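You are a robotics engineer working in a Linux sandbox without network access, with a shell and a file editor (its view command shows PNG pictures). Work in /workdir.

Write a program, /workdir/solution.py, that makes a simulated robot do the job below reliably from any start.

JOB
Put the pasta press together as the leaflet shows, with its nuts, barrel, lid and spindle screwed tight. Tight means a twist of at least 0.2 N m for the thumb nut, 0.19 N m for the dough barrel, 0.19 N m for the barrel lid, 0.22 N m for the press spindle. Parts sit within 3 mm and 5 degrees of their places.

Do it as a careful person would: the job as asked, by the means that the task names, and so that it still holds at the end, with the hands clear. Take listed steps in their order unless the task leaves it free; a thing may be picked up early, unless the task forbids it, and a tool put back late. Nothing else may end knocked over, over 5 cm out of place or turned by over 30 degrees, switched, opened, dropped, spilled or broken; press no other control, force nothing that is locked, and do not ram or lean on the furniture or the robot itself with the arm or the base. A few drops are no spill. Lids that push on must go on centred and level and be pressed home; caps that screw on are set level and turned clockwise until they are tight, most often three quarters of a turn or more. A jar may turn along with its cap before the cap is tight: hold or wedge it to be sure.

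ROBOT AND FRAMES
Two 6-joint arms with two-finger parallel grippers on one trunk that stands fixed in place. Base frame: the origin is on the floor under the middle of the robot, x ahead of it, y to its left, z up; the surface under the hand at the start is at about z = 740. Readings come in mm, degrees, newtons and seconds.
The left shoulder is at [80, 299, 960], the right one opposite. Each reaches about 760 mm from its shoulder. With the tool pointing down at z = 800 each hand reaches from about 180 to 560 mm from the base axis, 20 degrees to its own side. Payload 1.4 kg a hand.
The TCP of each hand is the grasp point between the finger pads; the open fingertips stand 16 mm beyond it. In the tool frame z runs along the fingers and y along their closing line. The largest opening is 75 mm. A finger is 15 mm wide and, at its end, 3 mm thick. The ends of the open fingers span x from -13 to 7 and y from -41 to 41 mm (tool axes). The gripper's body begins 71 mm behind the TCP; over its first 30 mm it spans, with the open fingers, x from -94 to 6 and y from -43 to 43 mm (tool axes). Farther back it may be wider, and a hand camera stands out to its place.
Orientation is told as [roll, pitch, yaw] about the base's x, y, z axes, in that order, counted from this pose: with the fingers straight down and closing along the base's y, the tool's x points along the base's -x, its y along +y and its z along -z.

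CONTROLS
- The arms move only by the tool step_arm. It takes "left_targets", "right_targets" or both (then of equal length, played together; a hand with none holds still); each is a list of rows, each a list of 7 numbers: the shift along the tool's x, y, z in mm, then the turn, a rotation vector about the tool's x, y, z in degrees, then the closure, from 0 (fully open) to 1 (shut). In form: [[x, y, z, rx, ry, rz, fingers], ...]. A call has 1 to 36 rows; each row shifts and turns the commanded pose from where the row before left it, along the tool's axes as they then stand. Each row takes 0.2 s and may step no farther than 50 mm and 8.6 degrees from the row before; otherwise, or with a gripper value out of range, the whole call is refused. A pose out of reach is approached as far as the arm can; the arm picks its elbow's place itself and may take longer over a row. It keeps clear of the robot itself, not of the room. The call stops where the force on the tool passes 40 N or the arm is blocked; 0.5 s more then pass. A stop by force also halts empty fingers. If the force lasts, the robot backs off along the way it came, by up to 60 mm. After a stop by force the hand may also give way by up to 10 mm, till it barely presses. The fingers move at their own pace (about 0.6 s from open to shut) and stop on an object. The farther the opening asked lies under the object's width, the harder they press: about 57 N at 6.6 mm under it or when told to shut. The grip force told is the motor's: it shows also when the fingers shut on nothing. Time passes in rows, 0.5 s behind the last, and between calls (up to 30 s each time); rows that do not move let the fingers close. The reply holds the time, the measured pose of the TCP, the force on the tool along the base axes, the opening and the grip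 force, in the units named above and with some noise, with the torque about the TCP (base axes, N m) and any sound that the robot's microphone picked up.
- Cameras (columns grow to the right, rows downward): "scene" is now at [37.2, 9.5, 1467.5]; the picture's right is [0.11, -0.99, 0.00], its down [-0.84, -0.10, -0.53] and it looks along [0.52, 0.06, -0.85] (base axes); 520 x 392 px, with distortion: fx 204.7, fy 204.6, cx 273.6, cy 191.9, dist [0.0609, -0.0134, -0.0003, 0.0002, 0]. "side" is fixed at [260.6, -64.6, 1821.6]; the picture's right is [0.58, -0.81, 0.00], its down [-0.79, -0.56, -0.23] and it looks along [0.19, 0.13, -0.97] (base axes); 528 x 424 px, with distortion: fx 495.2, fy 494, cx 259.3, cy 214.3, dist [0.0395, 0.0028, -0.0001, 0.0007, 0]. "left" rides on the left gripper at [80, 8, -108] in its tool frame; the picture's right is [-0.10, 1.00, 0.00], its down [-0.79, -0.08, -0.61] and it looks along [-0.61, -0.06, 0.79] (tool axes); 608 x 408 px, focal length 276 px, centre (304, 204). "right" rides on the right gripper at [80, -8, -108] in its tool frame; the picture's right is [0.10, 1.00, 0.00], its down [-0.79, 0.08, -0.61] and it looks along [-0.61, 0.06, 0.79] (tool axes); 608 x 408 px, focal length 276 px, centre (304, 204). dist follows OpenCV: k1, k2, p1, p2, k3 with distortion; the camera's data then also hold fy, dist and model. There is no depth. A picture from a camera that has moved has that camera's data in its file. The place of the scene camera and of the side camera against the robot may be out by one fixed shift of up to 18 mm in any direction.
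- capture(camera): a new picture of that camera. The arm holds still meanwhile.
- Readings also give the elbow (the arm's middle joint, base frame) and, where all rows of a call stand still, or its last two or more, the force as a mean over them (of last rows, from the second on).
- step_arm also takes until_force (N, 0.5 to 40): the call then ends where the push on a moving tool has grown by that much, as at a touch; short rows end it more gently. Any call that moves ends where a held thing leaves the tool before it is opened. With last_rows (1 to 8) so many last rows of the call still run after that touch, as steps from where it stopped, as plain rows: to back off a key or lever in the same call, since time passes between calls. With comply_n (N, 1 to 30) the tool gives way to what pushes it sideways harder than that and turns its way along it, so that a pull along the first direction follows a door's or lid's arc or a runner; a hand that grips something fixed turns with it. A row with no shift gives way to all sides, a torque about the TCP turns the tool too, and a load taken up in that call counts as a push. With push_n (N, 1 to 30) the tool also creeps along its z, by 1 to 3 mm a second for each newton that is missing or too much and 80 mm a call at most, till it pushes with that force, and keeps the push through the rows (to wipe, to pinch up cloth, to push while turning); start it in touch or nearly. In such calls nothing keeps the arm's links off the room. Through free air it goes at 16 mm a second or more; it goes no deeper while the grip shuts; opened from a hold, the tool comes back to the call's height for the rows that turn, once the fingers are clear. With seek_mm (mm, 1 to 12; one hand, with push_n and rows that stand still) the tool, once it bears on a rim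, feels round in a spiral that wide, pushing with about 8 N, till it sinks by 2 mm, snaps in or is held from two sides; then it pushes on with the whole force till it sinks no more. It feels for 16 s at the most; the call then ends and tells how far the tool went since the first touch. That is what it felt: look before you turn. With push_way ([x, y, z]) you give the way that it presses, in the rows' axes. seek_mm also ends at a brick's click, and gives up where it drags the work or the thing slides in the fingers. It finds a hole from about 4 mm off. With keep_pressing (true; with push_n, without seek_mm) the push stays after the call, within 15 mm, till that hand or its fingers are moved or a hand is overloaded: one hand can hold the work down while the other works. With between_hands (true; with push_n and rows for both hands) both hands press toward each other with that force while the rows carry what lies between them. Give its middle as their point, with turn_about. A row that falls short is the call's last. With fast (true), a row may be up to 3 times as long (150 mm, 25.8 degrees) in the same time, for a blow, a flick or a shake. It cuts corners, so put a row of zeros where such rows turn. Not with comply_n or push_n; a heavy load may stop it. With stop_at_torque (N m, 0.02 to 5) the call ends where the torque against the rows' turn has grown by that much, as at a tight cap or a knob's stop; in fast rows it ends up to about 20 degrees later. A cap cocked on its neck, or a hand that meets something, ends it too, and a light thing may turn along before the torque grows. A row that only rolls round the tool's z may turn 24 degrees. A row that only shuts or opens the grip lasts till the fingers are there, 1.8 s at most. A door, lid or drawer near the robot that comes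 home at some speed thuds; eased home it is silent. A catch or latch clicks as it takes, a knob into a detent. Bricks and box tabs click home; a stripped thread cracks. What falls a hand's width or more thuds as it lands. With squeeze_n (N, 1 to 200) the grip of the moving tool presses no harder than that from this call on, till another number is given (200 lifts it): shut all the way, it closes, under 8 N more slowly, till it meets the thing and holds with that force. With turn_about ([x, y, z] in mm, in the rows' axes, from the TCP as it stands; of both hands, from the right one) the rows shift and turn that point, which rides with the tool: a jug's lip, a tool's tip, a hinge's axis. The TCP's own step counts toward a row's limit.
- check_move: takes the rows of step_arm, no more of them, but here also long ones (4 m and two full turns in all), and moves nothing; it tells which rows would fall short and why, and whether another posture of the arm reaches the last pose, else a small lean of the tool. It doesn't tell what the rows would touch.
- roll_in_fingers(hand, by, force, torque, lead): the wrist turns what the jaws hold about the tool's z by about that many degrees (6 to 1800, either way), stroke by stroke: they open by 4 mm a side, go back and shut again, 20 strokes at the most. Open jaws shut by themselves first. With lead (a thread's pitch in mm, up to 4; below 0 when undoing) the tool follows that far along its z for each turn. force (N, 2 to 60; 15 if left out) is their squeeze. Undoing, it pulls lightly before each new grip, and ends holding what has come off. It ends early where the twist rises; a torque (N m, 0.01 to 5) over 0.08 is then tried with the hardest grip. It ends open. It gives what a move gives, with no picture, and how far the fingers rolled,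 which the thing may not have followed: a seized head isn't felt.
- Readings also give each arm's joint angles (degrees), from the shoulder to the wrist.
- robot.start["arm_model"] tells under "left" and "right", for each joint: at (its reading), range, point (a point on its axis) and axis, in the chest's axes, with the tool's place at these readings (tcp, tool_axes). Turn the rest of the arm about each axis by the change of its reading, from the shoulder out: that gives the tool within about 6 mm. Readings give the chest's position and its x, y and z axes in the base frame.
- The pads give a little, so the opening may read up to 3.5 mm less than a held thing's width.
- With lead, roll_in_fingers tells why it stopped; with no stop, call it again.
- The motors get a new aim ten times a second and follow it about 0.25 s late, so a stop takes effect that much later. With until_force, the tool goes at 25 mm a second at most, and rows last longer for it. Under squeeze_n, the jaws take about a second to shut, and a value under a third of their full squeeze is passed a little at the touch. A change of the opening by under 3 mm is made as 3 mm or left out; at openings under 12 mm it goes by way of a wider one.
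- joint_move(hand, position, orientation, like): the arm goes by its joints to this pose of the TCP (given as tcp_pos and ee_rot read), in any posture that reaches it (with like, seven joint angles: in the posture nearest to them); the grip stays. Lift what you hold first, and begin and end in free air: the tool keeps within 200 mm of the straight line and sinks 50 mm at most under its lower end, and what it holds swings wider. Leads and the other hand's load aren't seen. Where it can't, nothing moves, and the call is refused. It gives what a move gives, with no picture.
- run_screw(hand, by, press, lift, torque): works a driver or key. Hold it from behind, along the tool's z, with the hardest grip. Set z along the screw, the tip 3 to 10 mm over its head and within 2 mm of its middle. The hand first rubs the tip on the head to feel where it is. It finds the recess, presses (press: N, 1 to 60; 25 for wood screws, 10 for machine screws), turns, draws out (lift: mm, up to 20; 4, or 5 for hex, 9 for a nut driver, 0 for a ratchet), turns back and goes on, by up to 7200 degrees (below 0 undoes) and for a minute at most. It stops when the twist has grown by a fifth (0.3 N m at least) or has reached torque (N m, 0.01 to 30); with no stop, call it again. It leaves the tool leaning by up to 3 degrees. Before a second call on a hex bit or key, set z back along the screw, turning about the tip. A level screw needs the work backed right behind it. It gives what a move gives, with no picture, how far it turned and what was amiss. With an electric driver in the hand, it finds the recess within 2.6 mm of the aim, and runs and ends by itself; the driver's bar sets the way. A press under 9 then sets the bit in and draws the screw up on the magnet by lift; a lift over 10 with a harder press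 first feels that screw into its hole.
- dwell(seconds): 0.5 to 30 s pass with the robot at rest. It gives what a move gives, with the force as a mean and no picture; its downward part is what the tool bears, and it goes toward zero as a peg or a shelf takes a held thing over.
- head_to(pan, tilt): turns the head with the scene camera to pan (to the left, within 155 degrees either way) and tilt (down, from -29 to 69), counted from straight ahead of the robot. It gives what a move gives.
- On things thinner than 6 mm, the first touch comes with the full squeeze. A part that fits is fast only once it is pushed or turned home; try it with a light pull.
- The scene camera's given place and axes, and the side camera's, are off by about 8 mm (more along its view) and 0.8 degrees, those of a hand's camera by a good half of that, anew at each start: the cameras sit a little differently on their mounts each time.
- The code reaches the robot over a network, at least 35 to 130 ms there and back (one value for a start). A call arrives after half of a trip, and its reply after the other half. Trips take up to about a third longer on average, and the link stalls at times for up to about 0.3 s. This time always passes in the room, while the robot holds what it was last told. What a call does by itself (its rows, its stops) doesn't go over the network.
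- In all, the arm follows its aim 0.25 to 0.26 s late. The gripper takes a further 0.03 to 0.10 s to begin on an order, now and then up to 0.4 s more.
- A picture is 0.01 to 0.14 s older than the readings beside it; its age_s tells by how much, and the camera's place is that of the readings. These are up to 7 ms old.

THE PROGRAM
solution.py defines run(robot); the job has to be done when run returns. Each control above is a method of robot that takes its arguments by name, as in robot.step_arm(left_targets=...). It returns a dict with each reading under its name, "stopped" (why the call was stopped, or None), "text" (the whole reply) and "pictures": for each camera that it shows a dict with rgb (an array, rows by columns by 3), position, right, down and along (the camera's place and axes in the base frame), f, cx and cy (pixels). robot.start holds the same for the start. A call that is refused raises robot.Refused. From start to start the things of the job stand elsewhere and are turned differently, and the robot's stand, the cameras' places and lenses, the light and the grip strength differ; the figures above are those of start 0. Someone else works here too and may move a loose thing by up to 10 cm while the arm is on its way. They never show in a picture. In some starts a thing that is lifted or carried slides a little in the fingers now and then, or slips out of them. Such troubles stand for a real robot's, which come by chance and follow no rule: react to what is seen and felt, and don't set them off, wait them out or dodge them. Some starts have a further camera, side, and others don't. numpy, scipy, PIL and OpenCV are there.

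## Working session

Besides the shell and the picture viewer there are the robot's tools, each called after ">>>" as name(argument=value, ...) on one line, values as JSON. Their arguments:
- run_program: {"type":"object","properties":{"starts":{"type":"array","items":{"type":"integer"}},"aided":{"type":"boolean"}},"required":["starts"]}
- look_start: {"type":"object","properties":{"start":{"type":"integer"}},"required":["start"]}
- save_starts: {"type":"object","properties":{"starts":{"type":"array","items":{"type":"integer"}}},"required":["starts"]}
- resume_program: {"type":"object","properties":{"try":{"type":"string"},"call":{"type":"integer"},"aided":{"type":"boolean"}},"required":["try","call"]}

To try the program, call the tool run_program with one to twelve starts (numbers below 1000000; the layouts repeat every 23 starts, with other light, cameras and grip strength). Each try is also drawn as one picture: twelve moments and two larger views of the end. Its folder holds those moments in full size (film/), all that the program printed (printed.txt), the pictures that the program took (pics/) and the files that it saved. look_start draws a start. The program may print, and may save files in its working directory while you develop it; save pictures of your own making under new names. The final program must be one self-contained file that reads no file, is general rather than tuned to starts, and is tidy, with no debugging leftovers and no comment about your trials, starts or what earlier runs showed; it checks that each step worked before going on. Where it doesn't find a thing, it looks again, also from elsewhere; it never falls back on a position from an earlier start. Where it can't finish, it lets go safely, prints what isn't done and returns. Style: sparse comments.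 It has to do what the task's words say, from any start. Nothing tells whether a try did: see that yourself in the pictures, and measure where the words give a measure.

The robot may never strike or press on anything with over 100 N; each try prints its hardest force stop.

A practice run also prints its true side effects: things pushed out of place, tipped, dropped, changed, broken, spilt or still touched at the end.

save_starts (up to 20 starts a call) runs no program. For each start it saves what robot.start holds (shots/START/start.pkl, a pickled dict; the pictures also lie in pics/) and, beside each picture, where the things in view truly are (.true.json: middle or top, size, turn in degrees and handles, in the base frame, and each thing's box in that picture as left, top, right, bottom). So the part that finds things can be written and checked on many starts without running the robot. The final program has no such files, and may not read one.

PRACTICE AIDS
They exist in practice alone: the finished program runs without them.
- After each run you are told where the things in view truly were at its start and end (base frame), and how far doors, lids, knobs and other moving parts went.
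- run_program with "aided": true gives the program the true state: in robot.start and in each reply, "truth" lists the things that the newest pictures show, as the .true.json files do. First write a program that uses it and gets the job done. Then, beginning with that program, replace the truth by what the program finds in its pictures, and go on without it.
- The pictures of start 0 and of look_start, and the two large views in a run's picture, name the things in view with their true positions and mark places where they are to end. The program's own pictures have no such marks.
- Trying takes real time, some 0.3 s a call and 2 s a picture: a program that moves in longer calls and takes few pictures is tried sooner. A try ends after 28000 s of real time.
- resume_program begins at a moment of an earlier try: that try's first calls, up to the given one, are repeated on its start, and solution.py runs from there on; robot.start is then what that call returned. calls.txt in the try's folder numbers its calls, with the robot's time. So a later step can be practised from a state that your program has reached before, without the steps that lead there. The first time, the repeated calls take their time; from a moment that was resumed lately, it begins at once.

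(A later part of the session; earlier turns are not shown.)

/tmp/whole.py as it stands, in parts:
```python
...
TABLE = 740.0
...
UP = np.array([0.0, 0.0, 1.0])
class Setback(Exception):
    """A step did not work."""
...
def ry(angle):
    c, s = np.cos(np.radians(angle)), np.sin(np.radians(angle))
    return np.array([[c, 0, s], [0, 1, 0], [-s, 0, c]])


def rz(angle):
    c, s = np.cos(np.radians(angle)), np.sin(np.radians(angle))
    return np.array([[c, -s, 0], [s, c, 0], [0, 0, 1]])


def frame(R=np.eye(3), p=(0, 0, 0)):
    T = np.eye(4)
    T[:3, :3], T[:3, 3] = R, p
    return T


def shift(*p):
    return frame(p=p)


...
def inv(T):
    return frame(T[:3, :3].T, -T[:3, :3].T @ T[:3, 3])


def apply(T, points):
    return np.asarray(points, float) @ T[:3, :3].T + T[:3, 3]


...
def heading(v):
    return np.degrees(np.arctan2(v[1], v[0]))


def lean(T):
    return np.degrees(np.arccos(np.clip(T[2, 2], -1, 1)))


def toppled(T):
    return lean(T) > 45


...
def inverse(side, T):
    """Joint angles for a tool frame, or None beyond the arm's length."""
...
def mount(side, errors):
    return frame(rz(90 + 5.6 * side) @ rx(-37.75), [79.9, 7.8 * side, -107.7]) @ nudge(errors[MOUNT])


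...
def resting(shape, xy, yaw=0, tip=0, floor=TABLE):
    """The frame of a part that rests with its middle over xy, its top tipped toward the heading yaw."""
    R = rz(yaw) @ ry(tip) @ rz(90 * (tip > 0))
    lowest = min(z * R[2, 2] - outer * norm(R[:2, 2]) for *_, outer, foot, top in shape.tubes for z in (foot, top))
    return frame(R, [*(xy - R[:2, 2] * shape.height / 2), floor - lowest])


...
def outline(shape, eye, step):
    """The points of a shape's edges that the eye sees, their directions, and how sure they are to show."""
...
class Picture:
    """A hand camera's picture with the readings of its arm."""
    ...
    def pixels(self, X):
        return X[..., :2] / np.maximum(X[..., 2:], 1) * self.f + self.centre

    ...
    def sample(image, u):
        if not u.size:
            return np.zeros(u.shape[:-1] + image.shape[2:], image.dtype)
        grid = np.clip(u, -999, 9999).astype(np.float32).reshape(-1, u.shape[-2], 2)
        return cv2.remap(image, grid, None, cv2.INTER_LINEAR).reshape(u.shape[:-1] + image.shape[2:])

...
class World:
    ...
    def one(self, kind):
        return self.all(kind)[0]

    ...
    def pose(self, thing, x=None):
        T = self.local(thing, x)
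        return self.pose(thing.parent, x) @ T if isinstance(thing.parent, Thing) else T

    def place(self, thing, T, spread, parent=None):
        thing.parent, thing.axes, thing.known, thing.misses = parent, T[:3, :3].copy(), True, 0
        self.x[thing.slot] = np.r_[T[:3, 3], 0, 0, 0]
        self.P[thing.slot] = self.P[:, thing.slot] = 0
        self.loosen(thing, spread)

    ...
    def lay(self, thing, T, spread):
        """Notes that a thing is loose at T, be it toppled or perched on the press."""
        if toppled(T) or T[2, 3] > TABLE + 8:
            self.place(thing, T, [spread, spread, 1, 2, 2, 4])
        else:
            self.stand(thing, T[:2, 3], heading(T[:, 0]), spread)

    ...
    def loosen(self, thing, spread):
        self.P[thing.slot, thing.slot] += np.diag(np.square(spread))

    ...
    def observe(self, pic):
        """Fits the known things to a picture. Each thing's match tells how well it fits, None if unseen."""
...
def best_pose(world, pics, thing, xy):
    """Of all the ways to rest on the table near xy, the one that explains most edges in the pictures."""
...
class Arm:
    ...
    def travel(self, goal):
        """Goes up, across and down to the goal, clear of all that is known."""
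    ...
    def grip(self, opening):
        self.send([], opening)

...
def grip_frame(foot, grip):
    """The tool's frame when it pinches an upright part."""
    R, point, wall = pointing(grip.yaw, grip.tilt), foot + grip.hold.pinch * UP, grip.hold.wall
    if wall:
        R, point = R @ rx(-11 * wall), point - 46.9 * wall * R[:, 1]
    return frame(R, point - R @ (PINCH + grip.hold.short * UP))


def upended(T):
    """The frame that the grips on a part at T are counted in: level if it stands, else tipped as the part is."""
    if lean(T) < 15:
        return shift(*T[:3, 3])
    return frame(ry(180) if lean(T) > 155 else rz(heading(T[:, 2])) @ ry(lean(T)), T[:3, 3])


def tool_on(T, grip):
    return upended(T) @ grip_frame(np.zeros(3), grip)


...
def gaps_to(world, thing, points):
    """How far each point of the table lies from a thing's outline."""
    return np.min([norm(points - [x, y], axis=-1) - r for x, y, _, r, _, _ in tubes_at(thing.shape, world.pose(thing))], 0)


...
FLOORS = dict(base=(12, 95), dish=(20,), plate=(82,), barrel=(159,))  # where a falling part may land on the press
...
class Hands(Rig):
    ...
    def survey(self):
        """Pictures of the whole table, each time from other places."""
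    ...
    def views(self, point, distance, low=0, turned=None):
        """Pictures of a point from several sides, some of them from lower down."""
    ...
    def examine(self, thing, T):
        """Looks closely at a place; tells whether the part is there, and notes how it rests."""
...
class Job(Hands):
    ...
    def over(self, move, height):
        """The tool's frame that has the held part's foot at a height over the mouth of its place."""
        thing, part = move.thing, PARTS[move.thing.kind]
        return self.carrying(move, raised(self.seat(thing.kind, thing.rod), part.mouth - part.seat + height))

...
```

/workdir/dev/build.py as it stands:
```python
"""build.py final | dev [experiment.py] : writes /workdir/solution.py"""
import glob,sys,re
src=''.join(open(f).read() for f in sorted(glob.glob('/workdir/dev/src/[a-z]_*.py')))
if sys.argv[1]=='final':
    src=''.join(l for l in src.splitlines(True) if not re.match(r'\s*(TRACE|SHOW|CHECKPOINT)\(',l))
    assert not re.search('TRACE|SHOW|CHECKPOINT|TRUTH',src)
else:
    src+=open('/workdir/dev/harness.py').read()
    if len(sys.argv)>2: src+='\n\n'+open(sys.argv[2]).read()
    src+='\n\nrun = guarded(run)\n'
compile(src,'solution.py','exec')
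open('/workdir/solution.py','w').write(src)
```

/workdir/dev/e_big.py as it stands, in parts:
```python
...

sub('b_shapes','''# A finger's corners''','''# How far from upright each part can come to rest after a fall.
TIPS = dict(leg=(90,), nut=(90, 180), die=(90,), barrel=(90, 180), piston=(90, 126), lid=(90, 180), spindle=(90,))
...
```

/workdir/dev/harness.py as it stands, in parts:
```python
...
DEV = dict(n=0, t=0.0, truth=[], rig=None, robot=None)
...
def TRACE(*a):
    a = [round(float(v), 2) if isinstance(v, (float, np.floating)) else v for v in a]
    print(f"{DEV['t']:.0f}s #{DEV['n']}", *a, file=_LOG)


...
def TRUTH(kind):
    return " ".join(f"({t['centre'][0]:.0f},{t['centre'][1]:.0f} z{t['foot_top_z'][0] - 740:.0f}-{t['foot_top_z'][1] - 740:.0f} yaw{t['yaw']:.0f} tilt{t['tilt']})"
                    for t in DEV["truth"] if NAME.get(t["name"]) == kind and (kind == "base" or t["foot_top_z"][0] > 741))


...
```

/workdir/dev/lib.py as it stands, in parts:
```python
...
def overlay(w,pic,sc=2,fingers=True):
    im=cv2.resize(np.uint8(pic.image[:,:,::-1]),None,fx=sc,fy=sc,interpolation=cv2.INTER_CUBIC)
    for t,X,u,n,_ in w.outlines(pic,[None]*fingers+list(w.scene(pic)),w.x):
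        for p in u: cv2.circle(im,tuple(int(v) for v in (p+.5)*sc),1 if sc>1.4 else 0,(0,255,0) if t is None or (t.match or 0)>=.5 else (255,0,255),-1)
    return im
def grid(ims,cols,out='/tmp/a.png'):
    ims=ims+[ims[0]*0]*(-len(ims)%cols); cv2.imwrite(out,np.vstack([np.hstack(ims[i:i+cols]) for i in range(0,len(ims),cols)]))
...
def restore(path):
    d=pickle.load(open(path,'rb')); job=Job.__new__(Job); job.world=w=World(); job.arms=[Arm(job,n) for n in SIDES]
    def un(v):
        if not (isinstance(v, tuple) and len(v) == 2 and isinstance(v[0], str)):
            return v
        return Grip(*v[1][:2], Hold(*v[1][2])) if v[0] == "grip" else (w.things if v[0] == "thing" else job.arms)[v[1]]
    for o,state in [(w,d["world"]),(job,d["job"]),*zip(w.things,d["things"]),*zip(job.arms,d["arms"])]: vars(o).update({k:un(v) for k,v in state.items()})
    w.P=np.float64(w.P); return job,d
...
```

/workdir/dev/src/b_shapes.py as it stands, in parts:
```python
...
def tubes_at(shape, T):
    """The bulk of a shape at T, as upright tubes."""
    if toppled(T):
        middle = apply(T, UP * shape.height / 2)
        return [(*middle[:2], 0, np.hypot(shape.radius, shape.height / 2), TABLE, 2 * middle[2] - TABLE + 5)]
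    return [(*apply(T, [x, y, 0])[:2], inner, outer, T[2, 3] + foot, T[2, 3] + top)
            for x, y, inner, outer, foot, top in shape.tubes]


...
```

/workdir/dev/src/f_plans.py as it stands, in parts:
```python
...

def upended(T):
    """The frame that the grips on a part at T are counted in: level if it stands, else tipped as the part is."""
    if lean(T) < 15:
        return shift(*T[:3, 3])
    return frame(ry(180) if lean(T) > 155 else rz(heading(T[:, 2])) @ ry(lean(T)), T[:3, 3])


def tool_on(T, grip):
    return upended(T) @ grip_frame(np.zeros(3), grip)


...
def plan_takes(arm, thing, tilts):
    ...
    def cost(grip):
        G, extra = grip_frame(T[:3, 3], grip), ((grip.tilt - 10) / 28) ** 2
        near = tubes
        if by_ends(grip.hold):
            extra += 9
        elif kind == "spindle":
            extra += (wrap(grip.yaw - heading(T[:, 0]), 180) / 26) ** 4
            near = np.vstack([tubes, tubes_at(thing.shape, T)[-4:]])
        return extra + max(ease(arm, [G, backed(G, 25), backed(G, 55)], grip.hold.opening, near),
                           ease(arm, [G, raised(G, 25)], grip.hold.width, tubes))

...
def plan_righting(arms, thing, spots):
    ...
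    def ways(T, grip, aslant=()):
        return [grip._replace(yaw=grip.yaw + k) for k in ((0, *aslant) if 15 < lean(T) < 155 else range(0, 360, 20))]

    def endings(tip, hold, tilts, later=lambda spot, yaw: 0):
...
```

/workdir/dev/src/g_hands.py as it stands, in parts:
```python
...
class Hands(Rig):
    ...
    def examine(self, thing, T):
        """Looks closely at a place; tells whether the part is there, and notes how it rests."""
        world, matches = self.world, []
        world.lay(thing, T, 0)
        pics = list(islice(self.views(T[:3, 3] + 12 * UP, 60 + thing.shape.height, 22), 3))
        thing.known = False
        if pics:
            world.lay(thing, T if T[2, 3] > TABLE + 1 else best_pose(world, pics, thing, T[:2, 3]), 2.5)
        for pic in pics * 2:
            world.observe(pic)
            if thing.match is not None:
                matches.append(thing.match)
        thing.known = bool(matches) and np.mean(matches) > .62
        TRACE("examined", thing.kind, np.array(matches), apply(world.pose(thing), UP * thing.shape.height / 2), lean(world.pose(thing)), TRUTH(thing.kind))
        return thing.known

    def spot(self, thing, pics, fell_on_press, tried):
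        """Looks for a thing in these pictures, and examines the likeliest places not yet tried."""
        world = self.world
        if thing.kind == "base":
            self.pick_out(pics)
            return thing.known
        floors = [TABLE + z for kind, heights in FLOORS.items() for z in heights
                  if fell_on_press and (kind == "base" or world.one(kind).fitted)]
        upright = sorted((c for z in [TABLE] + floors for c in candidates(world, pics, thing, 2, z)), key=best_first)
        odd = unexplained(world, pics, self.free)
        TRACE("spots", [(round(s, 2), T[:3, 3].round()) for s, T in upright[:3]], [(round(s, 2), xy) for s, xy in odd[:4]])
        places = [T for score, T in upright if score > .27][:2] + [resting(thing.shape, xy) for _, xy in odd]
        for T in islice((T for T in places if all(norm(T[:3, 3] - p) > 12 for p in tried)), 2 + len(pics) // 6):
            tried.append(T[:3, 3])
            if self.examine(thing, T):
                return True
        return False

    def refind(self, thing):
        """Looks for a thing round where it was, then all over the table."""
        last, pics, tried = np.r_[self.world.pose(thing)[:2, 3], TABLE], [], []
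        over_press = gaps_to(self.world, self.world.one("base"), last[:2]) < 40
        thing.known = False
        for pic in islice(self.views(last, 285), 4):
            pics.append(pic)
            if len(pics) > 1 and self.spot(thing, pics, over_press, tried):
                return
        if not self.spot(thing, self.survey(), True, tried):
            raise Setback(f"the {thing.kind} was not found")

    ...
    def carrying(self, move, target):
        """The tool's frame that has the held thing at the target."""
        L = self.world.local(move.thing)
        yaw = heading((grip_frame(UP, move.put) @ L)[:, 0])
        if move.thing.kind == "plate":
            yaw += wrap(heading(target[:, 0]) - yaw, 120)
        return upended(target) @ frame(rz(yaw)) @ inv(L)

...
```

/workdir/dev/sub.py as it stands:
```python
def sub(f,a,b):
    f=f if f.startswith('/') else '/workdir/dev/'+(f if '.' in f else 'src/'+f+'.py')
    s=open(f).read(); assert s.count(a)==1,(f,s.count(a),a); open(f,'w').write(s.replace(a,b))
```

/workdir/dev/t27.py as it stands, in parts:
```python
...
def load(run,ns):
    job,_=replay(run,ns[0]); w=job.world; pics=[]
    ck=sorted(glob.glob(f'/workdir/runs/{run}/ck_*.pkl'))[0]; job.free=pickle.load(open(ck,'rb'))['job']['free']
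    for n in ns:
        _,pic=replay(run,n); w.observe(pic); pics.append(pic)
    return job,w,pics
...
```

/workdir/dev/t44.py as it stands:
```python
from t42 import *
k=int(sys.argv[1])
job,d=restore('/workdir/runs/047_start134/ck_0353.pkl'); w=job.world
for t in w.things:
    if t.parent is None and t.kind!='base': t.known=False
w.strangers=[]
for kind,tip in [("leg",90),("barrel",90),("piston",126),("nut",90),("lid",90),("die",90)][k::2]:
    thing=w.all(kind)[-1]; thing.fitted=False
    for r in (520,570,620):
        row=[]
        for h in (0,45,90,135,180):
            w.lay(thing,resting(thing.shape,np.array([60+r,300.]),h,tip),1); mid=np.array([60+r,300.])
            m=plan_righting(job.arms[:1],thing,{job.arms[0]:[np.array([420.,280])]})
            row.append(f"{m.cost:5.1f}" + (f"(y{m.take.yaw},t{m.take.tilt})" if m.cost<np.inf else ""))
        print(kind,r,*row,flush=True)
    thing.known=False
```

```bash
cd /workdir; grep -v " settle \| look " runs/054_start245/out.txt | grep -A32 "INSERT plate" | cut -c1-240; grep -c SETBACK runs/054_start245/out.txt; grep SETBACK runs/054_start245/out.txt; grep -h "take plate" -A4 runs/04*/out.txt runs/039*/out.txt | grep "gap\|held\|take" | cut -c1-150 | head -40
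```

```text
490s #325 INSERT plate 0 1.46 right Grip(yaw=4.370268265168412, tilt=30, hold=Hold(pinch=19.5, width=51, opening=61, wall=0, short=0)) Grip(yaw=358.14644541702245, tilt=30, hold=Hold(pinch=19.5, width=51, opening=61, wall=0, short=0))
512s #337 take plate pinch at [-1.56  0.    7.33] lean [ 0.07  0.   -0.06]
514s #338 gap 49.7 57.4
515s #340 held 0.95 [ 8.37  0.28 24.3 ] [ 0.07 -0.21 -0.01] 49.7 truth (677,-257 z24-44 yaw-98 tilt1)
522s #342 held 0.92 [ 9.62  0.26 26.73] [-0.15  0.01 -0.58] 49.7 truth (313,-30 z111-131 yaw-104 tilt1)
524s #344 held 0.91 [ 9.63  0.28 26.73] [-0.18  0.01 -0.6 ] 49.7 truth (315,-30 z104-125 yaw-105 tilt1)
527s #348 held 0.91 [ 9.63  0.28 26.73] [-0.2   0.01 -0.6 ] 49.7 truth (314,-31 z100-119 yaw-105 tilt0)
527s #348 before [1.95 1.66 5.61]
529s #349 peck plate (0, 0) [-0.11 -0.14 -4.81] lean 1.45 [-0.06  0.8  -1.23 -0.54  0.77  0.05]
531s #350 then [  0.3   -0.36 -13.2 ]
532s #351 slide [  1.05   0.09 -20.95] [ 0.3  -2.22  0.23 -2.51  1.54 -0.05]
533s #352 home [  0.55   0.3  -21.08] [ 0.02  0.73 -1.16 -0.94  0.67  0.04]
537s #355 CHECKPOINT inserted
537s #356 CHECK plate 0.93 [ 0.03 -0.31 74.23] 0.49 truth (313,-32 z74-92 yaw-105 tilt0) (296,-28 z0-95 yaw-105 tilt0)
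537s #356 FITTED plate 0.93 [ 0.03 -0.31 74.23] truth (313,-32 z74-92 yaw-105 tilt0) (296,-28 z0-95 yaw-105 tilt0)
537s #356 CHECKPOINT plate
537s #356 INSERT nut 2 0.6 right Grip(yaw=12.840938951422748, tilt=0, hold=Hold(pinch=13.5, width=26.6, opening=48, wall=0, short=0)) Grip(yaw=129.08031676227753, tilt=0, hold=Hold(pinch=13.5, width=26.6, opening=48, wall=0, short=0))
545s #362 take nut pinch at [-1.    0.15  8.33] lean [-0.06 -0.33  0.15]
547s #363 gap 25.7 56.4
548s #365 held 1.0 [-0.95  0.17 22.01] [-0.3   0.23  0.  ] 25.7 truth (361,-232 z35-49 yaw0 tilt0)
554s #367 held 0.96 [-1.06  0.19 22.11] [ 0.06  0.25 -0.  ] 25.7 truth (276,37 z119-133 yaw116 tilt1)
556s #369 held 0.95 [-1.08  0.17 22.16] [ 0.2   0.24 -0.  ] 25.7 truth (278,39 z103-118 yaw117 tilt1)
559s #373 held 0.91 [-1.09  0.15 22.17] [ 0.32  0.44 -0.  ] 25.7 truth (280,37 z100-114 yaw117 tilt0)
559s #373 before [0.54 0.84 3.71]
560s #374 peck nut (0, 0) [-0.18 -0.89 -2.89] lean 0.8 [ 0.01  1.84 -0.39  0.21  0.06  0.04]
564s #375 stroke [-0.51 -0.22 21.15] 95.83 [-0.37 -1.05  0.74 -1.38  0.27  2.31] [ 0.04 -0.31  0.12] 25.7
564s #376 held 0.93 [-1.07  0.18 22.15] [ 0.36  1.3  -0.02] 25.7 truth (279,36 z89-103 yaw-57 tilt0)
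564s #376 then [ 0.69 -0.48 -7.63]
564s #376 CHECKPOINT inserted
568s #377 back 0 6.5 [ 2.13 -3.85 -0.85] -98.19
568s #378    seen 6.17 truth (279,36 z89-103 yaw-58 tilt0)
575s #381 stroke [-0.71  0.27 21.79] 95.32 [-0.27 -1.31  0.88 -1.17 -0.87  2.37] [ 0.22 -0.35  0.1 ] 24.7
579s #382 back 1 5.45 [-0.61  0.7  -1.1 ] -98.42
0
546s #350 take plate pinch at [-0.84 -0.48  8.06] lean [-0.12 -0.36 -0.32]
547s #351 gap 49.6 54.8
549s #353 held 0.89 [ 8.99  0.19 24.95] [ 0.63 -0.24  0.21] 49.6 truth (624,-267 z30-49 yaw162 tilt0)
401s #271 take plate pinch at [-0.4  -0.77  8.11] lean [ 0.23 -0.26  0.05]
403s #272 gap 49.9 58.9
404s #274 held 0.93 [ 9.85  0.15 24.87] [ 0.52 -0.06  0.14] 49.9 truth (644,-216 z24-43 yaw-86 tilt0)
405s #282 take plate pinch at [-0.44  0.56  6.35] lean [ 0.01  0.15 -0.13]
407s #283 gap 49.8 57.8
408s #285 held 0.91 [ 3.44  0.27 28.7 ] [ 0.83 -0.02  2.45] 49.8 truth (550,-122 z19-39 yaw-80 tilt1)
449s #293 take plate pinch at [-0.03  0.57  7.94] lean [ 0.12 -0.07 -0.16]
451s #294 gap 49.9 51.1
453s #296 held 0.93 [ 9.86  0.05 24.6 ] [ 0.2  -0.11 -0.03] 49.9 truth (633,-143 z26-47 yaw-90 tilt1)
511s #335 take plate pinch at [-1.01 -0.07  7.52] lean [-0.07 -0.   -0.18]
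512s #336 gap 49.7 56.7
514s #338 held 0.92 [ 8.78  0.35 24.04] [ 0.26 -0.07  0.06] 49.7 truth (677,-257 z24-44 yaw-99 tilt1)
409s #270 take plate pinch at [-1.17 -1.04  7.43] lean [-0.47 -0.57 -0.  ]
411s #271 gap 50.2 57.0
412s #273 held 0.86 [ 9.18  0.13 24.25] [ 0.04  0.1  -0.14] 50.2 truth (643,-307 z26-45 yaw-97 tilt1)
390s #281 take plate pinch at [-0.16 -0.15  6.86] lean [-0.17  0.05  0.18]
391s #282 gap 50.2 51.6
393s #284 held 0.84 [ 6.1   0.23 25.33] [ 0.61 -0.19  0.19] 50.2 truth (620,-214 z22-41 yaw-87 tilt1)
353s #234 take plate pinch at [-0.44 -0.79  7.43] lean [-0.2  -0.04  0.03]
354s #235 gap 50.4 59.8
356s #237 held 0.91 [ 5.07  0.34 25.48] [0.36 0.03 0.1 ] 50.4 truth (637,-226 z28-47 yaw-92 tilt0)
436s #282 take plate pinch at [-1.63  0.68  6.57] lean [-0.14 -0.47 -0.06]
438s #283 gap 50.4 55.2
440s #285 held 0.92 [ 1.83  0.36 25.95] [-0.03 -0.11  0.04] 50.4 truth (568,-281 z27-48 yaw-110 tilt1)
420s #279 take plate pinch at [-0.84 -0.63  8.06] lean [ 0.08 -0.27 -0.12]
422s #280 gap 50.6 54.1
424s #282 held 0.94 [ 9.16  0.3  24.78] [ 0.35 -0.05  0.29] 50.6 truth (624,-267 z26-45 yaw162 tilt0)
532s #354 take plate pinch at [-1.76  0.1   7.44] lean [ 0.26 -0.5   0.16]
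534s #355 gap 50.2 52.9
535s #357 held 0.93 [ 8.15  0.17 24.25] [ 0.38 -0.18  0.13] 50.2 truth (645,-237 z24-43 yaw172 tilt0)
490s #323 take plate pinch at [-0.36 -0.34  7.92] lean [ 0.29 -0.29 -0.01]
492s #324 gap 50.4 51.5
494s #326 held 0.81 [ 6.46  0.29 26.1 ] [ 0.6  -0.15  0.03] 50.4 truth (634,-274 z28-47 yaw-87 tilt0)
566s #372 take plate pinch at [ 0.09 -0.25  7.94] lean [ 0.15 -0.29  0.15]
568s #373 gap 49.8 49.8
569s #375 held 0.79 [12.19 -0.09 23.07] [-0.63  0.84 -0.59] 49.8 truth (693,-384 z27-46 yaw-97 tilt0)
358s #238 take plate pinch at [-1.32 -0.92  6.65] lean [-0.45 -0.17 -0.03]
```

```bash
cd /workdir/dev; cp -r src src_bak8; cat > e.py <<'E'
from sub import sub
sub('d_finding','''def candidates(''','''def leaning_pose(pics, shape, xy):
    """The pose near xy, aslant and at any height, that explains most edges; found by ever finer random draws."""
    def frames(draws):
        R = Rotation.from_rotvec(draws[:, 3:] * [1, 1, 0], degrees=True) * Rotation.from_rotvec(draws[:, 3:] * UP, degrees=True)
        return R.as_matrix(), draws[:, :3] - R.apply(UP * shape.height / 2)

    def scores(pic, draws, blur):
        xx, xy, yy = cv2.split(pic.slopes)
        edges = cv2.GaussianBlur(np.dstack([xx - yy, 2 * xy]) * (pic.clear / (xx + yy + 60))[..., None], (0, 0), blur)
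        (R, p), back = frames(draws), inv(pic.camera)
        points, ways, sure = outline(shape, R[0].T @ (pic.camera[:3, 3] - p[0]), shape.radius / 25 + blur / 2)
        R, p = np.float32(back[:3, :3] @ R).transpose(0, 2, 1), np.float32(apply(back, p))[:, None]
        u, ahead = (pic.pixels(np.float32(X) @ R + p) for X in (points, points + .5 * ways))
        (a, b), (x, y) = np.moveaxis(pic.sample(edges, u), 2, 0), np.moveaxis(ahead - u, 2, 0)
        return (a * (y * y - x * x) - 2 * b * x * y) / (x * x + y * y + 1e-9) @ sure

    random, reach = np.random.default_rng(0), 15 + shape.radius / 3
    spread = np.array([reach, reach, 30, 32, 32, shape.period / 2])
    draws = np.r_[xy, TABLE + 30 + shape.height / 2, 0, 0, 0] + spread * np.r_[np.zeros((1, 6)), random.uniform(-1, 1, (24000, 6))]
    for blur, width, kept in ((4, .15, 600), (3, .1, 200), (2.5, .08, 80), (2, .06, 40), (1.5, .04, 15), (1, .02, 5), (.7, .01, 1)):
        best = draws[np.argsort(-sum(scores(pic, draws, blur) for pic in pics))[:kept]]
        draws = np.r_[best, best[np.arange(8000) % kept] + width * spread * random.normal(size=(8000, 6))]
    return frame(*(part[0] for part in frames(best)))


def candidates(''')
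E
python e.py; cat > t49.py <<'E'
from lib import *
def final_pics(run,calls,w):
    d='/workdir/runs/'+run
    caps=[int(l.split()[0]) for l in open(d+'/calls.txt') if 'capture' in l]
    files=sorted((f for f in glob.glob(d+'/pics/*.png') if '/000_' not in f),key=lambda f:int(f.split('/')[-1].split('_')[0]))
    m=dict(zip(caps[-len(files):],files)); out=[]
    for c in calls:
        j=json.load(open(m[c][:-4]+'.json')); side=1 if 'left' in m[c] else -1
        C=frame(np.array([j['right'],j['down'],j['along']]).T,j['position'])
        q=inverse(side,C@inv(mount(side,np.zeros(33))))
        pic=Picture(dict(rgb=cv2.imread(m[c])[:,:,::-1],f=j['f'],cx=304,cy=204),side,q,np.zeros(6),75); w.observe(pic); out.append(pic)
    return out
if __name__=='__main__':
    cks=sorted(glob.glob('/workdir/runs/054_start245/ck_*.pkl')); print([c[-8:-4] for c in cks])
    job,_=restore([c for c in cks if int(c[-8:-4])<=325][-1]); w=job.world; t=w.one('plate'); t.known=False
    w.loosen(w.one('base'),[3,3,0,0,0,2])
    final_pics('053_start245',[360,389,391,393,395,397],w)
    pics=final_pics('053_start245',[401,403,405],w)
    print([(u.kind,u.match) for u in w.things if u.match])
    ims=[]
    for xy in ([365,45],[385,60],[350,70],[390,20]):
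        t0=time.time(); T=leaning_pose(pics,t.shape,np.array(xy,float)); print(T[:3,3],lean(T),heading(T[:,2]),heading(T[:,0]),time.time()-t0)
        x,P=w.x.copy(),w.P.copy(); w.place(t,T,[2,2,2,3,3,3]); m=[]
        for p in pics*2: w.observe(p); m.append(t.match)
        print(np.array(m,float),w.pose(t)[:3,3],lean(w.pose(t))); ims+=[overlay(w,p,.9) for p in pics]; w.x,w.P=x,P; t.known=False
    grid(ims,3)
E
python t49.py
```

```text
['0047', '0067', '0088', '0109', '0137', '0161', '0188', '0218', '0219', '0249', '0250', '0283', '0284', '0324', '0325', '0355', '0356', '0376']
[('base', 0.6099817752838135), ('dish', 0.8412504616298365), ('leg', 0.7042449406215123), ('leg', 0.7867074148995535), ('die', 0.9928537376601121)]
[346.12  43.6  760.29] 26.64546804962552 49.564260217133615 16.232785911325113 6.13070821762085
[0.95 0.97 0.86 0.95 0.96 0.87] [346.14  43.54 760.26] 26.69526594586295
[346.08  43.62 760.08] 26.940120350683856 49.392411759555166 15.784108590280095 5.667202711105347
[0.95 0.97 0.86 0.96 0.96 0.87] [346.13  43.55 760.27] 26.693806918994017
[346.04  43.47 760.27] 26.415753516376622 49.65969081604782 16.232014696865154 5.542141675949097
[0.95 0.97 0.86 0.95 0.96 0.87] [346.13  43.53 760.27] 26.679280075974273
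[346.15  43.18 760.13] 26.956163689872646 49.5365091204034 15.908656670305023 5.961081504821777
[0.95 0.97 0.86 0.95 0.96 0.87] [346.14  43.51 760.27] 26.707932948777948
```

View /tmp/a.png

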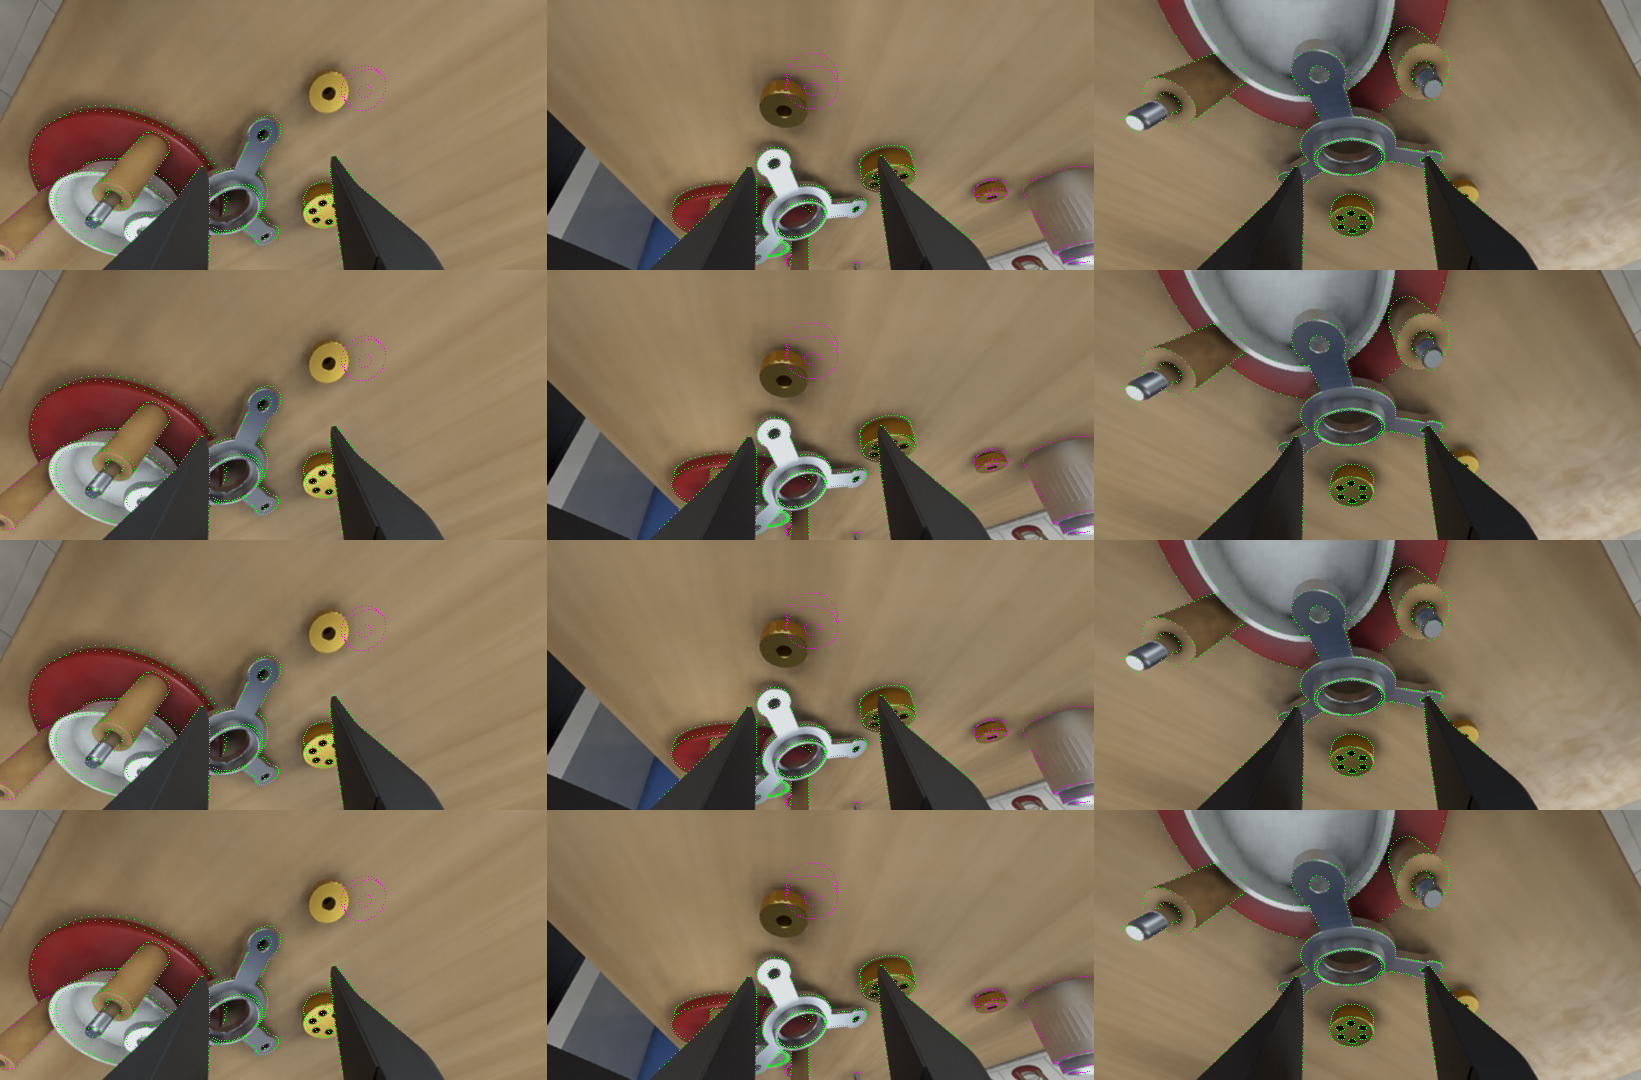

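```bash
cd /workdir/dev; cat > e.py <<'E'
from sub import sub
sub('d_finding','''def leaning_pose(pics, shape, xy):
    """The pose near xy, aslant and at any height, that explains most edges; found by ever finer random draws."""''',
'''def leaning_pose(pics, shape, foot):
    """The slanting pose on or over a spot that explains most edges, found by ever finer random draws."""''')
sub('d_finding','''    draws = np.r_[xy, TABLE + 30 + shape.height / 2, 0, 0, 0] + spread * np.r_[np.zeros((1, 6)), random.uniform(-1, 1, (24000, 6))]
    for blur, width, kept in ((4, .15, 600), (3, .1, 200), (2.5, .08, 80), (2, .06, 40), (1.5, .04, 15), (1, .02, 5), (.7, .01, 1)):
''','''    draws = np.r_[np.zeros((1, 6)), spread * random.uniform(-1, 1, (24000, 6))]
    draws[:, :3] += foot + UP * (20 + shape.height / 2)
    for blur, width, kept in ((4, .15, 600), (3, .1, 200), (2.5, .08, 80), (2, .06, 40), (1.5, .04, 15), (1, .02, 1)):
''')
sub('b_shapes','''    return [(*apply(T, [x, y, 0])[:2], inner, outer, T[2, 3] + foot, T[2, 3] + top)
''','''    return [(*apply(T, [x, y, 0])[:2], inner, outer, *apply(T, [[x, y, foot], [x, y, top]])[:, 2])
''')
sub('f_plans','''def upended(T):
    """The frame that the grips on a part at T are counted in: level if it stands, else tipped as the part is."""
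    if lean(T) < 15:
        return shift(*T[:3, 3])
    return frame(ry(180) if lean(T) > 155 else rz(heading(T[:, 2])) @ ry(lean(T)), T[:3, 3])
''','''def tipped(T):
    """The frame that the grips on a part at T are counted in: level if it stands, else tipped as the part is."""
    if not 5 < lean(T) < 155:
        return frame(ry(180 * toppled(T)), T[:3, 3])
    toward = rz(heading(T[:, 2]))
    return frame(toward @ ry(lean(T)) @ (np.eye(3) if toppled(T) else toward.T), T[:3, 3])
''')
sub('f_plans','return upended(T) @','return tipped(T) @')
sub('g_hands','return upended(target) @','return tipped(target) @')
sub('f_plans','G, extra = grip_frame(T[:3, 3], grip),','G, extra = tool_on(T, grip),')
sub('f_plans','''        return [grip._replace(yaw=grip.yaw + k) for k in ((0, *aslant) if 15 < lean(T) < 155 else range(0, 360, 20))]
''','''        along = (0, *aslant) if toppled(T) else [heading(T[:, 2])]
        return [grip._replace(yaw=grip.yaw + k) for k in (along if 5 < lean(T) < 155 else range(0, 360, 20))]
''')
sub('g_hands','''        world, matches = self.world, []
        world.lay(thing, T, 0)
        pics = list(islice(self.views(T[:3, 3] + 12 * UP, 60 + thing.shape.height, 22), 3))
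        thing.known = False
        if pics:
            world.lay(thing, T if T[2, 3] > TABLE + 1 else best_pose(world, pics, thing, T[:2, 3]), 2.5)
        for pic in pics * 2:
            world.observe(pic)
            if thing.match is not None:
                matches.append(thing.match)
        thing.known = bool(matches) and np.mean(matches) > .62
        TRACE("examined", thing.kind, np.array(matches), apply(world.pose(thing), UP * thing.shape.height / 2), lean(world.pose(thing)), TRUTH(thing.kind))
        return thing.known
''','''        def confirm(least):
            matches = []
            for pic in pics * 2:
                world.observe(pic)
                matches += [thing.match] * (thing.match is not None)
            thing.known = bool(matches) and np.mean(matches) > least
            TRACE("examined", thing.kind, np.array(matches), apply(world.pose(thing), UP * thing.shape.height / 2), lean(world.pose(thing)), TRUTH(thing.kind))

        world, foot = self.world, T[:3, 3]
        world.lay(thing, T, 0)
        pics = list(islice(self.views(foot + 12 * UP, 60 + thing.shape.height, 22), 3))
        thing.known = False
        if pics:
            world.lay(thing, T if foot[2] > TABLE + 1 else best_pose(world, pics, thing, foot[:2]), 2.5)
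            confirm(.62)
        props = [t for t in world.things if t.known and gaps_to(world, t, foot[:2]) < thing.shape.radius + 15]
        if len(pics) > 1 and props and not thing.known:
            world.place(thing, leaning_pose(pics, thing.shape, foot), [2, 2, 2, 3, 3, 3 * (thing.shape.period > 0)])
            confirm(.75)
        return thing.known
''')
sub('g_hands','''        floors = [TABLE + z for kind, heights in FLOORS.items() for z in heights
                  if fell_on_press and (kind == "base" or world.one(kind).fitted)]
        upright = sorted((c for z in [TABLE] + floors for c in candidates(world, pics, thing, 2, z)), key=best_first)
''','''        floors = [TABLE] + self.floors() * bool(fell_on_press)
        upright = sorted((c for z in floors for c in candidates(world, pics, thing, 2, z)), key=best_first)
''')
sub('g_hands','''    def spot(self,''','''    def floors(self):
        return [TABLE + z for kind, heights in FLOORS.items() for z in heights
                if kind == "base" or self.world.one(kind).fitted]

    def spot(self,''')
sub('g_hands','''        if not self.spot(thing, self.survey(), True, tried):
''','''        for z in self.floors()[::-1] if over_press and thing.kind != "base" else ():
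            if self.examine(thing, resting(thing.shape, last[:2], 0, 0, z)):
                return
        if not self.spot(thing, self.survey(), True, tried):
''')
E
python e.py; grep -n "upended" src/*.py
cat > exp/x43.py <<'E'
CASES = [dict(plate=[(70, 60), (20, 15)]), dict(plate=[(-20, -55), (95, -40)]), dict(dish=[(70, 30)], plate=[(35, -10)]),
         dict(leg=[(10, 5)], plate=[(8, 6)], die=[(14, 5)], barrel=[(12, -8)], piston=[(10, 8)], lid=[(-12, 10)]),
         dict(dish=[(30, -15)], plate=[(60, 0)], die=[(45, 30)], lid=[(50, 40)]), dict(nut=[(8, 5)], barrel=[(85, 30)], piston=[(60, -50)])]
_case = {k: list(v) for k, v in CASES[int(os.getcwd().split("start")[-1]) % 6].items()}
_enter, _put_in = Job.enter, Job.put_in
DEV["cap"] = 2000


def _dropping(self, move):
    if _case.get(move.thing.kind):
        arm, offset = move.arm, _case[move.thing.kind].pop(0)
        arm.travel(shift(*offset, 0) @ self.over(move, 25 if move.thing.kind != "dish" or norm(offset) < 10 else 90))
        keep = arm.opening
        arm.grip(min(arm.gap + 12, 75))
        arm.grip(keep)
        TRACE("DROPPED", move.thing.kind, offset)
        raise Setback("dropped for the test")
    _enter(self, move)


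def _until_done(self, kind):
    _put_in(self, kind)
    if not any(_case.values()):
        raise RuntimeError("ALL DROPS DONE")


Job.enter, Job.put_in = _dropping, _until_done
E
python build.py dev exp/x43.py; timeout 100 python t44.py 2>&1 | tail -5
```

```text
Traceback (most recent call last):
  File "/workdir/dev/t44.py", line 2, in <module>
    k=int(sys.argv[1])
          ~~~~~~~~^^^
IndexError: list index out of range
```

>>> run_program(starts=[114,115,116,118], aided=true)

```text
start 114: the program ran to its end; ended at 584 s after 351 calls; force stops 0; side effects: none; picture: runs/055_start114/film.png
truly, at the start (base frame, mm): pasta press base middle [539.0, -76.0, 787.0], turned -92.0 degrees; pasta dish middle [316.0, -33.0, 753.0], turned -101.0 degrees; three-armed plate middle [637.0, -274.0, 749.0], turned -87.0 degrees; wooden leg middle [441.0, -238.0, 770.0], turned -36.0 degrees; wooden leg middle [668.0, -134.0, 770.0], turned -50.0 degrees; wooden leg middle [425.0, -287.0, 770.0], turned -123.0 degrees; pasta die middle [466.0, 201.0, 749.0], turned 49.0 degrees; dough piston middle [651.0, 231.0, 761.0], turned 140.0 degrees; dough barrel middle [605.0, 74.0, 778.0], turned -165.0 degrees; barrel lid middle [433.0, 80.0, 751.0], turned -4.0 degrees; press spindle middle [444.0, -363.0, 767.0], turned 134.0 degrees; thumb nut middle [679.0, 27.0, 747.0], turned 6.0 degrees; thumb nut middle [373.0, -198.0, 747.0], turned 27.0 degrees; thumb nut middle [292.0, -424.0, 747.0], turned 92.0 degrees; spindle holder middle [525.0, -415.0, 755.0], turned -90.0 degrees
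truly, at the end (base frame, mm): pasta press base middle [296.0, -27.0, 787.0], turned -134.0 degrees; pasta dish middle [295.0, -27.0, 767.0], turned -116.0 degrees; three-armed plate middle [300.0, -11.0, 823.0], turned -14.0 degrees; wooden leg middle [311.0, 38.0, 784.0], turned -12.0 degrees; wooden leg middle [232.0, -46.0, 784.0], turned 27.0 degrees; wooden leg middle [344.0, -73.0, 784.0], turned -82.0 degrees; pasta die middle [466.0, 201.0, 749.0], turned 49.0 degrees; dough piston middle [651.0, 231.0, 761.0], turned 140.0 degrees; dough barrel middle [605.0, 74.0, 778.0], turned -165.0 degrees; barrel lid middle [433.0, 80.0, 751.0], turned -4.0 degrees; press spindle middle [444.0, -363.0, 767.0], turned 134.0 degrees; thumb nut middle [679.0, 27.0, 747.0], turned 6.0 degrees; thumb nut middle [373.0, -198.0, 747.0], turned 27.0 degrees; thumb nut middle [292.0, -424.0, 747.0], turned 92.0 degrees; spindle holder middle [525.0, -415.0, 755.0], turned -90.0 degrees; small reamer cone middle [565.0, -595.0, 760.0], turned -90.0 degrees
Setback: dropped for the test
Setback: dropped for the test
Not done: nut, nut, nut, die, barrel, piston, lid, spindle
CRASH ist
    return step(*arguments)
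  File "solution.py", line 2448, in _until_done
    raise RuntimeError("ALL DROPS DONE")
RuntimeError: ALL DROPS DONE

start 115: the program ran to its end; ended at 1266 s after 667 calls; force stops 0; side effects: none; picture: runs/055_start115/film.png
truly, at the start (base frame, mm): pasta press base middle [519.0, 35.0, 787.0], turned 95.0 degrees; pasta dish middle [489.0, 215.0, 753.0], turned -42.0 degrees; three-armed plate middle [621.0, -182.0, 749.0], turned -90.0 degrees; wooden leg middle [403.0, -51.0, 770.0], turned -82.0 degrees; wooden leg middle [661.0, 99.0, 770.0], turned 109.0 degrees; wooden leg middle [477.0, -94.0, 770.0], turned -2.0 degrees; pasta die middle [377.0, 368.0, 749.0], turned 38.0 degrees; dough piston middle [640.0, 167.0, 761.0], turned -167.0 degrees; dough barrel middle [324.0, 207.0, 778.0], turned -172.0 degrees; barrel lid middle [516.0, 426.0, 751.0], turned -76.0 degrees; press spindle middle [410.0, -117.0, 767.0], turned -87.0 degrees; thumb nut middle [321.0, -63.0, 747.0], turned 126.0 degrees; thumb nut middle [273.0, -3.0, 747.0], turned -128.0 degrees; thumb nut middle [414.0, -239.0, 747.0], turned -38.0 degrees; spindle holder middle [525.0, -315.0, 755.0], turned -90.0 degrees; small reamer cone middle [565.0, -495.0, 760.0], turned -90.0 degrees
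truly, at the end (base frame, mm): pasta press base middle [289.0, 27.0, 787.0], turned 74.0 degrees; pasta dish middle [289.0, 27.0, 767.0], turned -118.0 degrees; three-armed plate middle [215.0, -23.0, 772.0], turned -21.0 degrees; wooden leg middle [305.0, -38.0, 784.0], turned -90.0 degrees; wooden leg middle [336.0, 73.0, 784.0], turned 88.0 degrees; wooden leg middle [225.0, 45.0, 784.0], turned 23.0 degrees; pasta die middle [377.0, 368.0, 749.0], turned 38.0 degrees; dough piston middle [473.0, 233.0, 761.0], turned -176.0 degrees; dough barrel middle [324.0, 207.0, 778.0], turned -172.0 degrees; barrel lid middle [516.0, 426.0, 751.0], turned -76.0 degrees; press spindle middle [410.0, -117.0, 767.0], turned -87.0 degrees; thumb nut middle [459.0, 341.0, 747.0], turned -174.0 degrees; thumb nut middle [384.0, 281.0, 747.0], turned -76.0 degrees; thumb nut middle [414.0, -239.0, 747.0], turned -38.0 degrees; fine juice sieve middle [500.0, -635.0, 753.0], turned -90.0 degrees; small reamer cone middle [565.0, -495.0, 760.0], turned -90.0 degrees
Setback: dropped for the test
Setback: the left arm was stopped: out of reach
Setback: the left arm was stopped: out of reach
Setback: there is no way to move the plate
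Setback: there is no way to move the plate
Setback: there is no way to move the plate
Setback: there is no way to move the plate
Setback: there is no way to move the plate
Setback: there is no way to move the plate
Stopping: too many setbacks
Not done: plate, nut, nut, nut, die, barrel, piston, lid, spindle

start 116: the program ran to its end; ended at 808 s after 473 calls; force stops 0; side effects: none; picture: runs/055_start116/film.png
truly, at the start (base frame, mm): pasta press base middle [428.0, -169.0, 787.0], turned 2.0 degrees; pasta dish middle [258.0, -55.0, 753.0], turned -100.0 degrees; three-armed plate middle [618.0, -318.0, 749.0], turned -108.0 degrees; wooden leg middle [484.0, -345.0, 770.0], turned 168.0 degrees; wooden leg middle [419.0, -489.0, 770.0], turned -131.0 degrees; wooden leg middle [628.0, -467.0, 770.0], turned 142.0 degrees; pasta die middle [504.0, 79.0, 749.0], turned 63.0 degrees; dough piston middle [410.0, 151.0, 761.0], turned -11.0 degrees; dough barrel middle [610.0, -57.0, 778.0], turned -4.0 degrees; barrel lid middle [644.0, 109.0, 751.0], turned -143.0 degrees; press spindle middle [631.0, -543.0, 767.0], turned 50.0 degrees; thumb nut middle [324.0, -301.0, 747.0], turned 99.0 degrees; thumb nut middle [432.0, -360.0, 747.0], turned 115.0 degrees; thumb nut middle [452.0, -411.0, 747.0], turned 102.0 degrees; spindle holder middle [525.0, -465.0, 755.0], turned -90.0 degrees; small reamer cone middle [565.0, -645.0, 760.0], turned -90.0 degrees
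truly, at the end (base frame, mm): pasta press base middle [283.0, -33.0, 787.0], turned 34.0 degrees; pasta dish middle [283.0, -32.0, 767.0], turned -122.0 degrees; three-armed plate middle [300.0, -32.0, 823.0], turned -86.0 degrees; wooden leg middle [350.0, -28.0, 784.0], turned -134.0 degrees; wooden leg middle [255.0, -92.0, 784.0], turned -59.0 degrees; wooden leg middle [247.0, 21.0, 784.0], turned -120.0 degrees; pasta die middle [504.0, 79.0, 749.0], turned 63.0 degrees; dough piston middle [410.0, 151.0, 761.0], turned -11.0 degrees; dough barrel middle [610.0, -57.0, 778.0], turned -4.0 degrees; barrel lid middle [644.0, 109.0, 751.0], turned -143.0 degrees; press spindle middle [631.0, -543.0, 767.0], turned 50.0 degrees; thumb nut middle [324.0, -301.0, 747.0], turned 99.0 degrees; thumb nut middle [432.0, -360.0, 747.0], turned 115.0 degrees; thumb nut middle [452.0, -411.0, 747.0], turned 102.0 degrees; spindle holder middle [525.0, -465.0, 755.0], turned -90.0 degrees; small reamer cone middle [565.0, -645.0, 760.0], turned -90.0 degrees
Setback: the dish is not where it was
Setback: dropped for the test
Setback: the dish is not where it was
Setback: dropped for the test
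Not done: nut, nut, nut, die, barrel, piston, lid, spindle
CRASH ist
    return step(*arguments)
  File "solution.py", line 2448, in _until_done
    raise RuntimeError("ALL DROPS DONE")
RuntimeError: ALL DROPS DONE

start 118: the program ran to its end; ended at 1934 s after 1063 calls; force stops 0; side effects: none; picture: runs/055_start118/film.png
truly, at the start (base frame, mm): pasta press base middle [638.0, -174.0, 787.0], turned 175.0 degrees; pasta dish middle [377.0, -145.0, 753.0], turned 109.0 degrees; three-armed plate middle [693.0, -384.0, 749.0], turned -97.0 degrees; wooden leg middle [486.0, -146.0, 770.0], turned 9.0 degrees; wooden leg middle [524.0, -600.0, 770.0], turned 126.0 degrees; wooden leg middle [512.0, -291.0, 770.0], turned 137.0 degrees; pasta die middle [511.0, 127.0, 749.0], turned -72.0 degrees; dough piston middle [534.0, -14.0, 761.0], turned -88.0 degrees; dough barrel middle [445.0, 38.0, 778.0], turned -27.0 degrees; barrel lid middle [598.0, 85.0, 751.0], turned 168.0 degrees; press spindle middle [341.0, -405.0, 767.0], turned 49.0 degrees; thumb nut middle [529.0, -351.0, 747.0], turned -166.0 degrees; thumb nut middle [477.0, -203.0, 747.0], turned 161.0 degrees; thumb nut middle [502.0, -479.0, 747.0], turned 25.0 degrees; spindle holder middle [575.0, -515.0, 755.0], turned -90.0 degrees
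truly, at the end (base frame, mm): pasta press base middle [303.0, -37.0, 787.0], turned -141.0 degrees; pasta dish middle [303.0, -38.0, 767.0], turned 95.0 degrees; three-armed plate middle [309.0, -21.0, 823.0], turned -21.0 degrees; wooden leg middle [327.0, 25.0, 784.0], turned 47.0 degrees; wooden leg middle [344.0, -89.0, 784.0], turned -157.0 degrees; wooden leg middle [238.0, -48.0, 784.0], turned -170.0 degrees; pasta die middle [303.0, -36.0, 831.0], turned -89.0 degrees; dough piston middle [303.0, -37.0, 861.0], turned -72.0 degrees; dough barrel middle [303.0, -37.0, 861.0], turned 37.0 degrees; barrel lid middle [303.0, -37.0, 900.0], turned -91.0 degrees; press spindle middle [341.0, -405.0, 767.0], turned 49.0 degrees; thumb nut middle [237.0, -47.0, 829.0], turned -120.0 degrees; thumb nut middle [344.0, -88.0, 829.0], turned 167.0 degrees; thumb nut middle [327.0, 25.0, 829.0], turned 81.0 degrees; spindle holder middle [575.0, -515.0, 755.0], turned -90.0 degrees
Setback: dropped for the test
Setback: dropped for the test
Setback: dropped for the test
Setback: the die is not where it was
Setback: the die is not where it was
Setback: dropped for the test
Not done: spindle
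CRASH ist
    return step(*arguments)
  File "solution.py", line 2448, in _until_done
    raise RuntimeError("ALL DROPS DONE")
RuntimeError: ALL DROPS DONE
```

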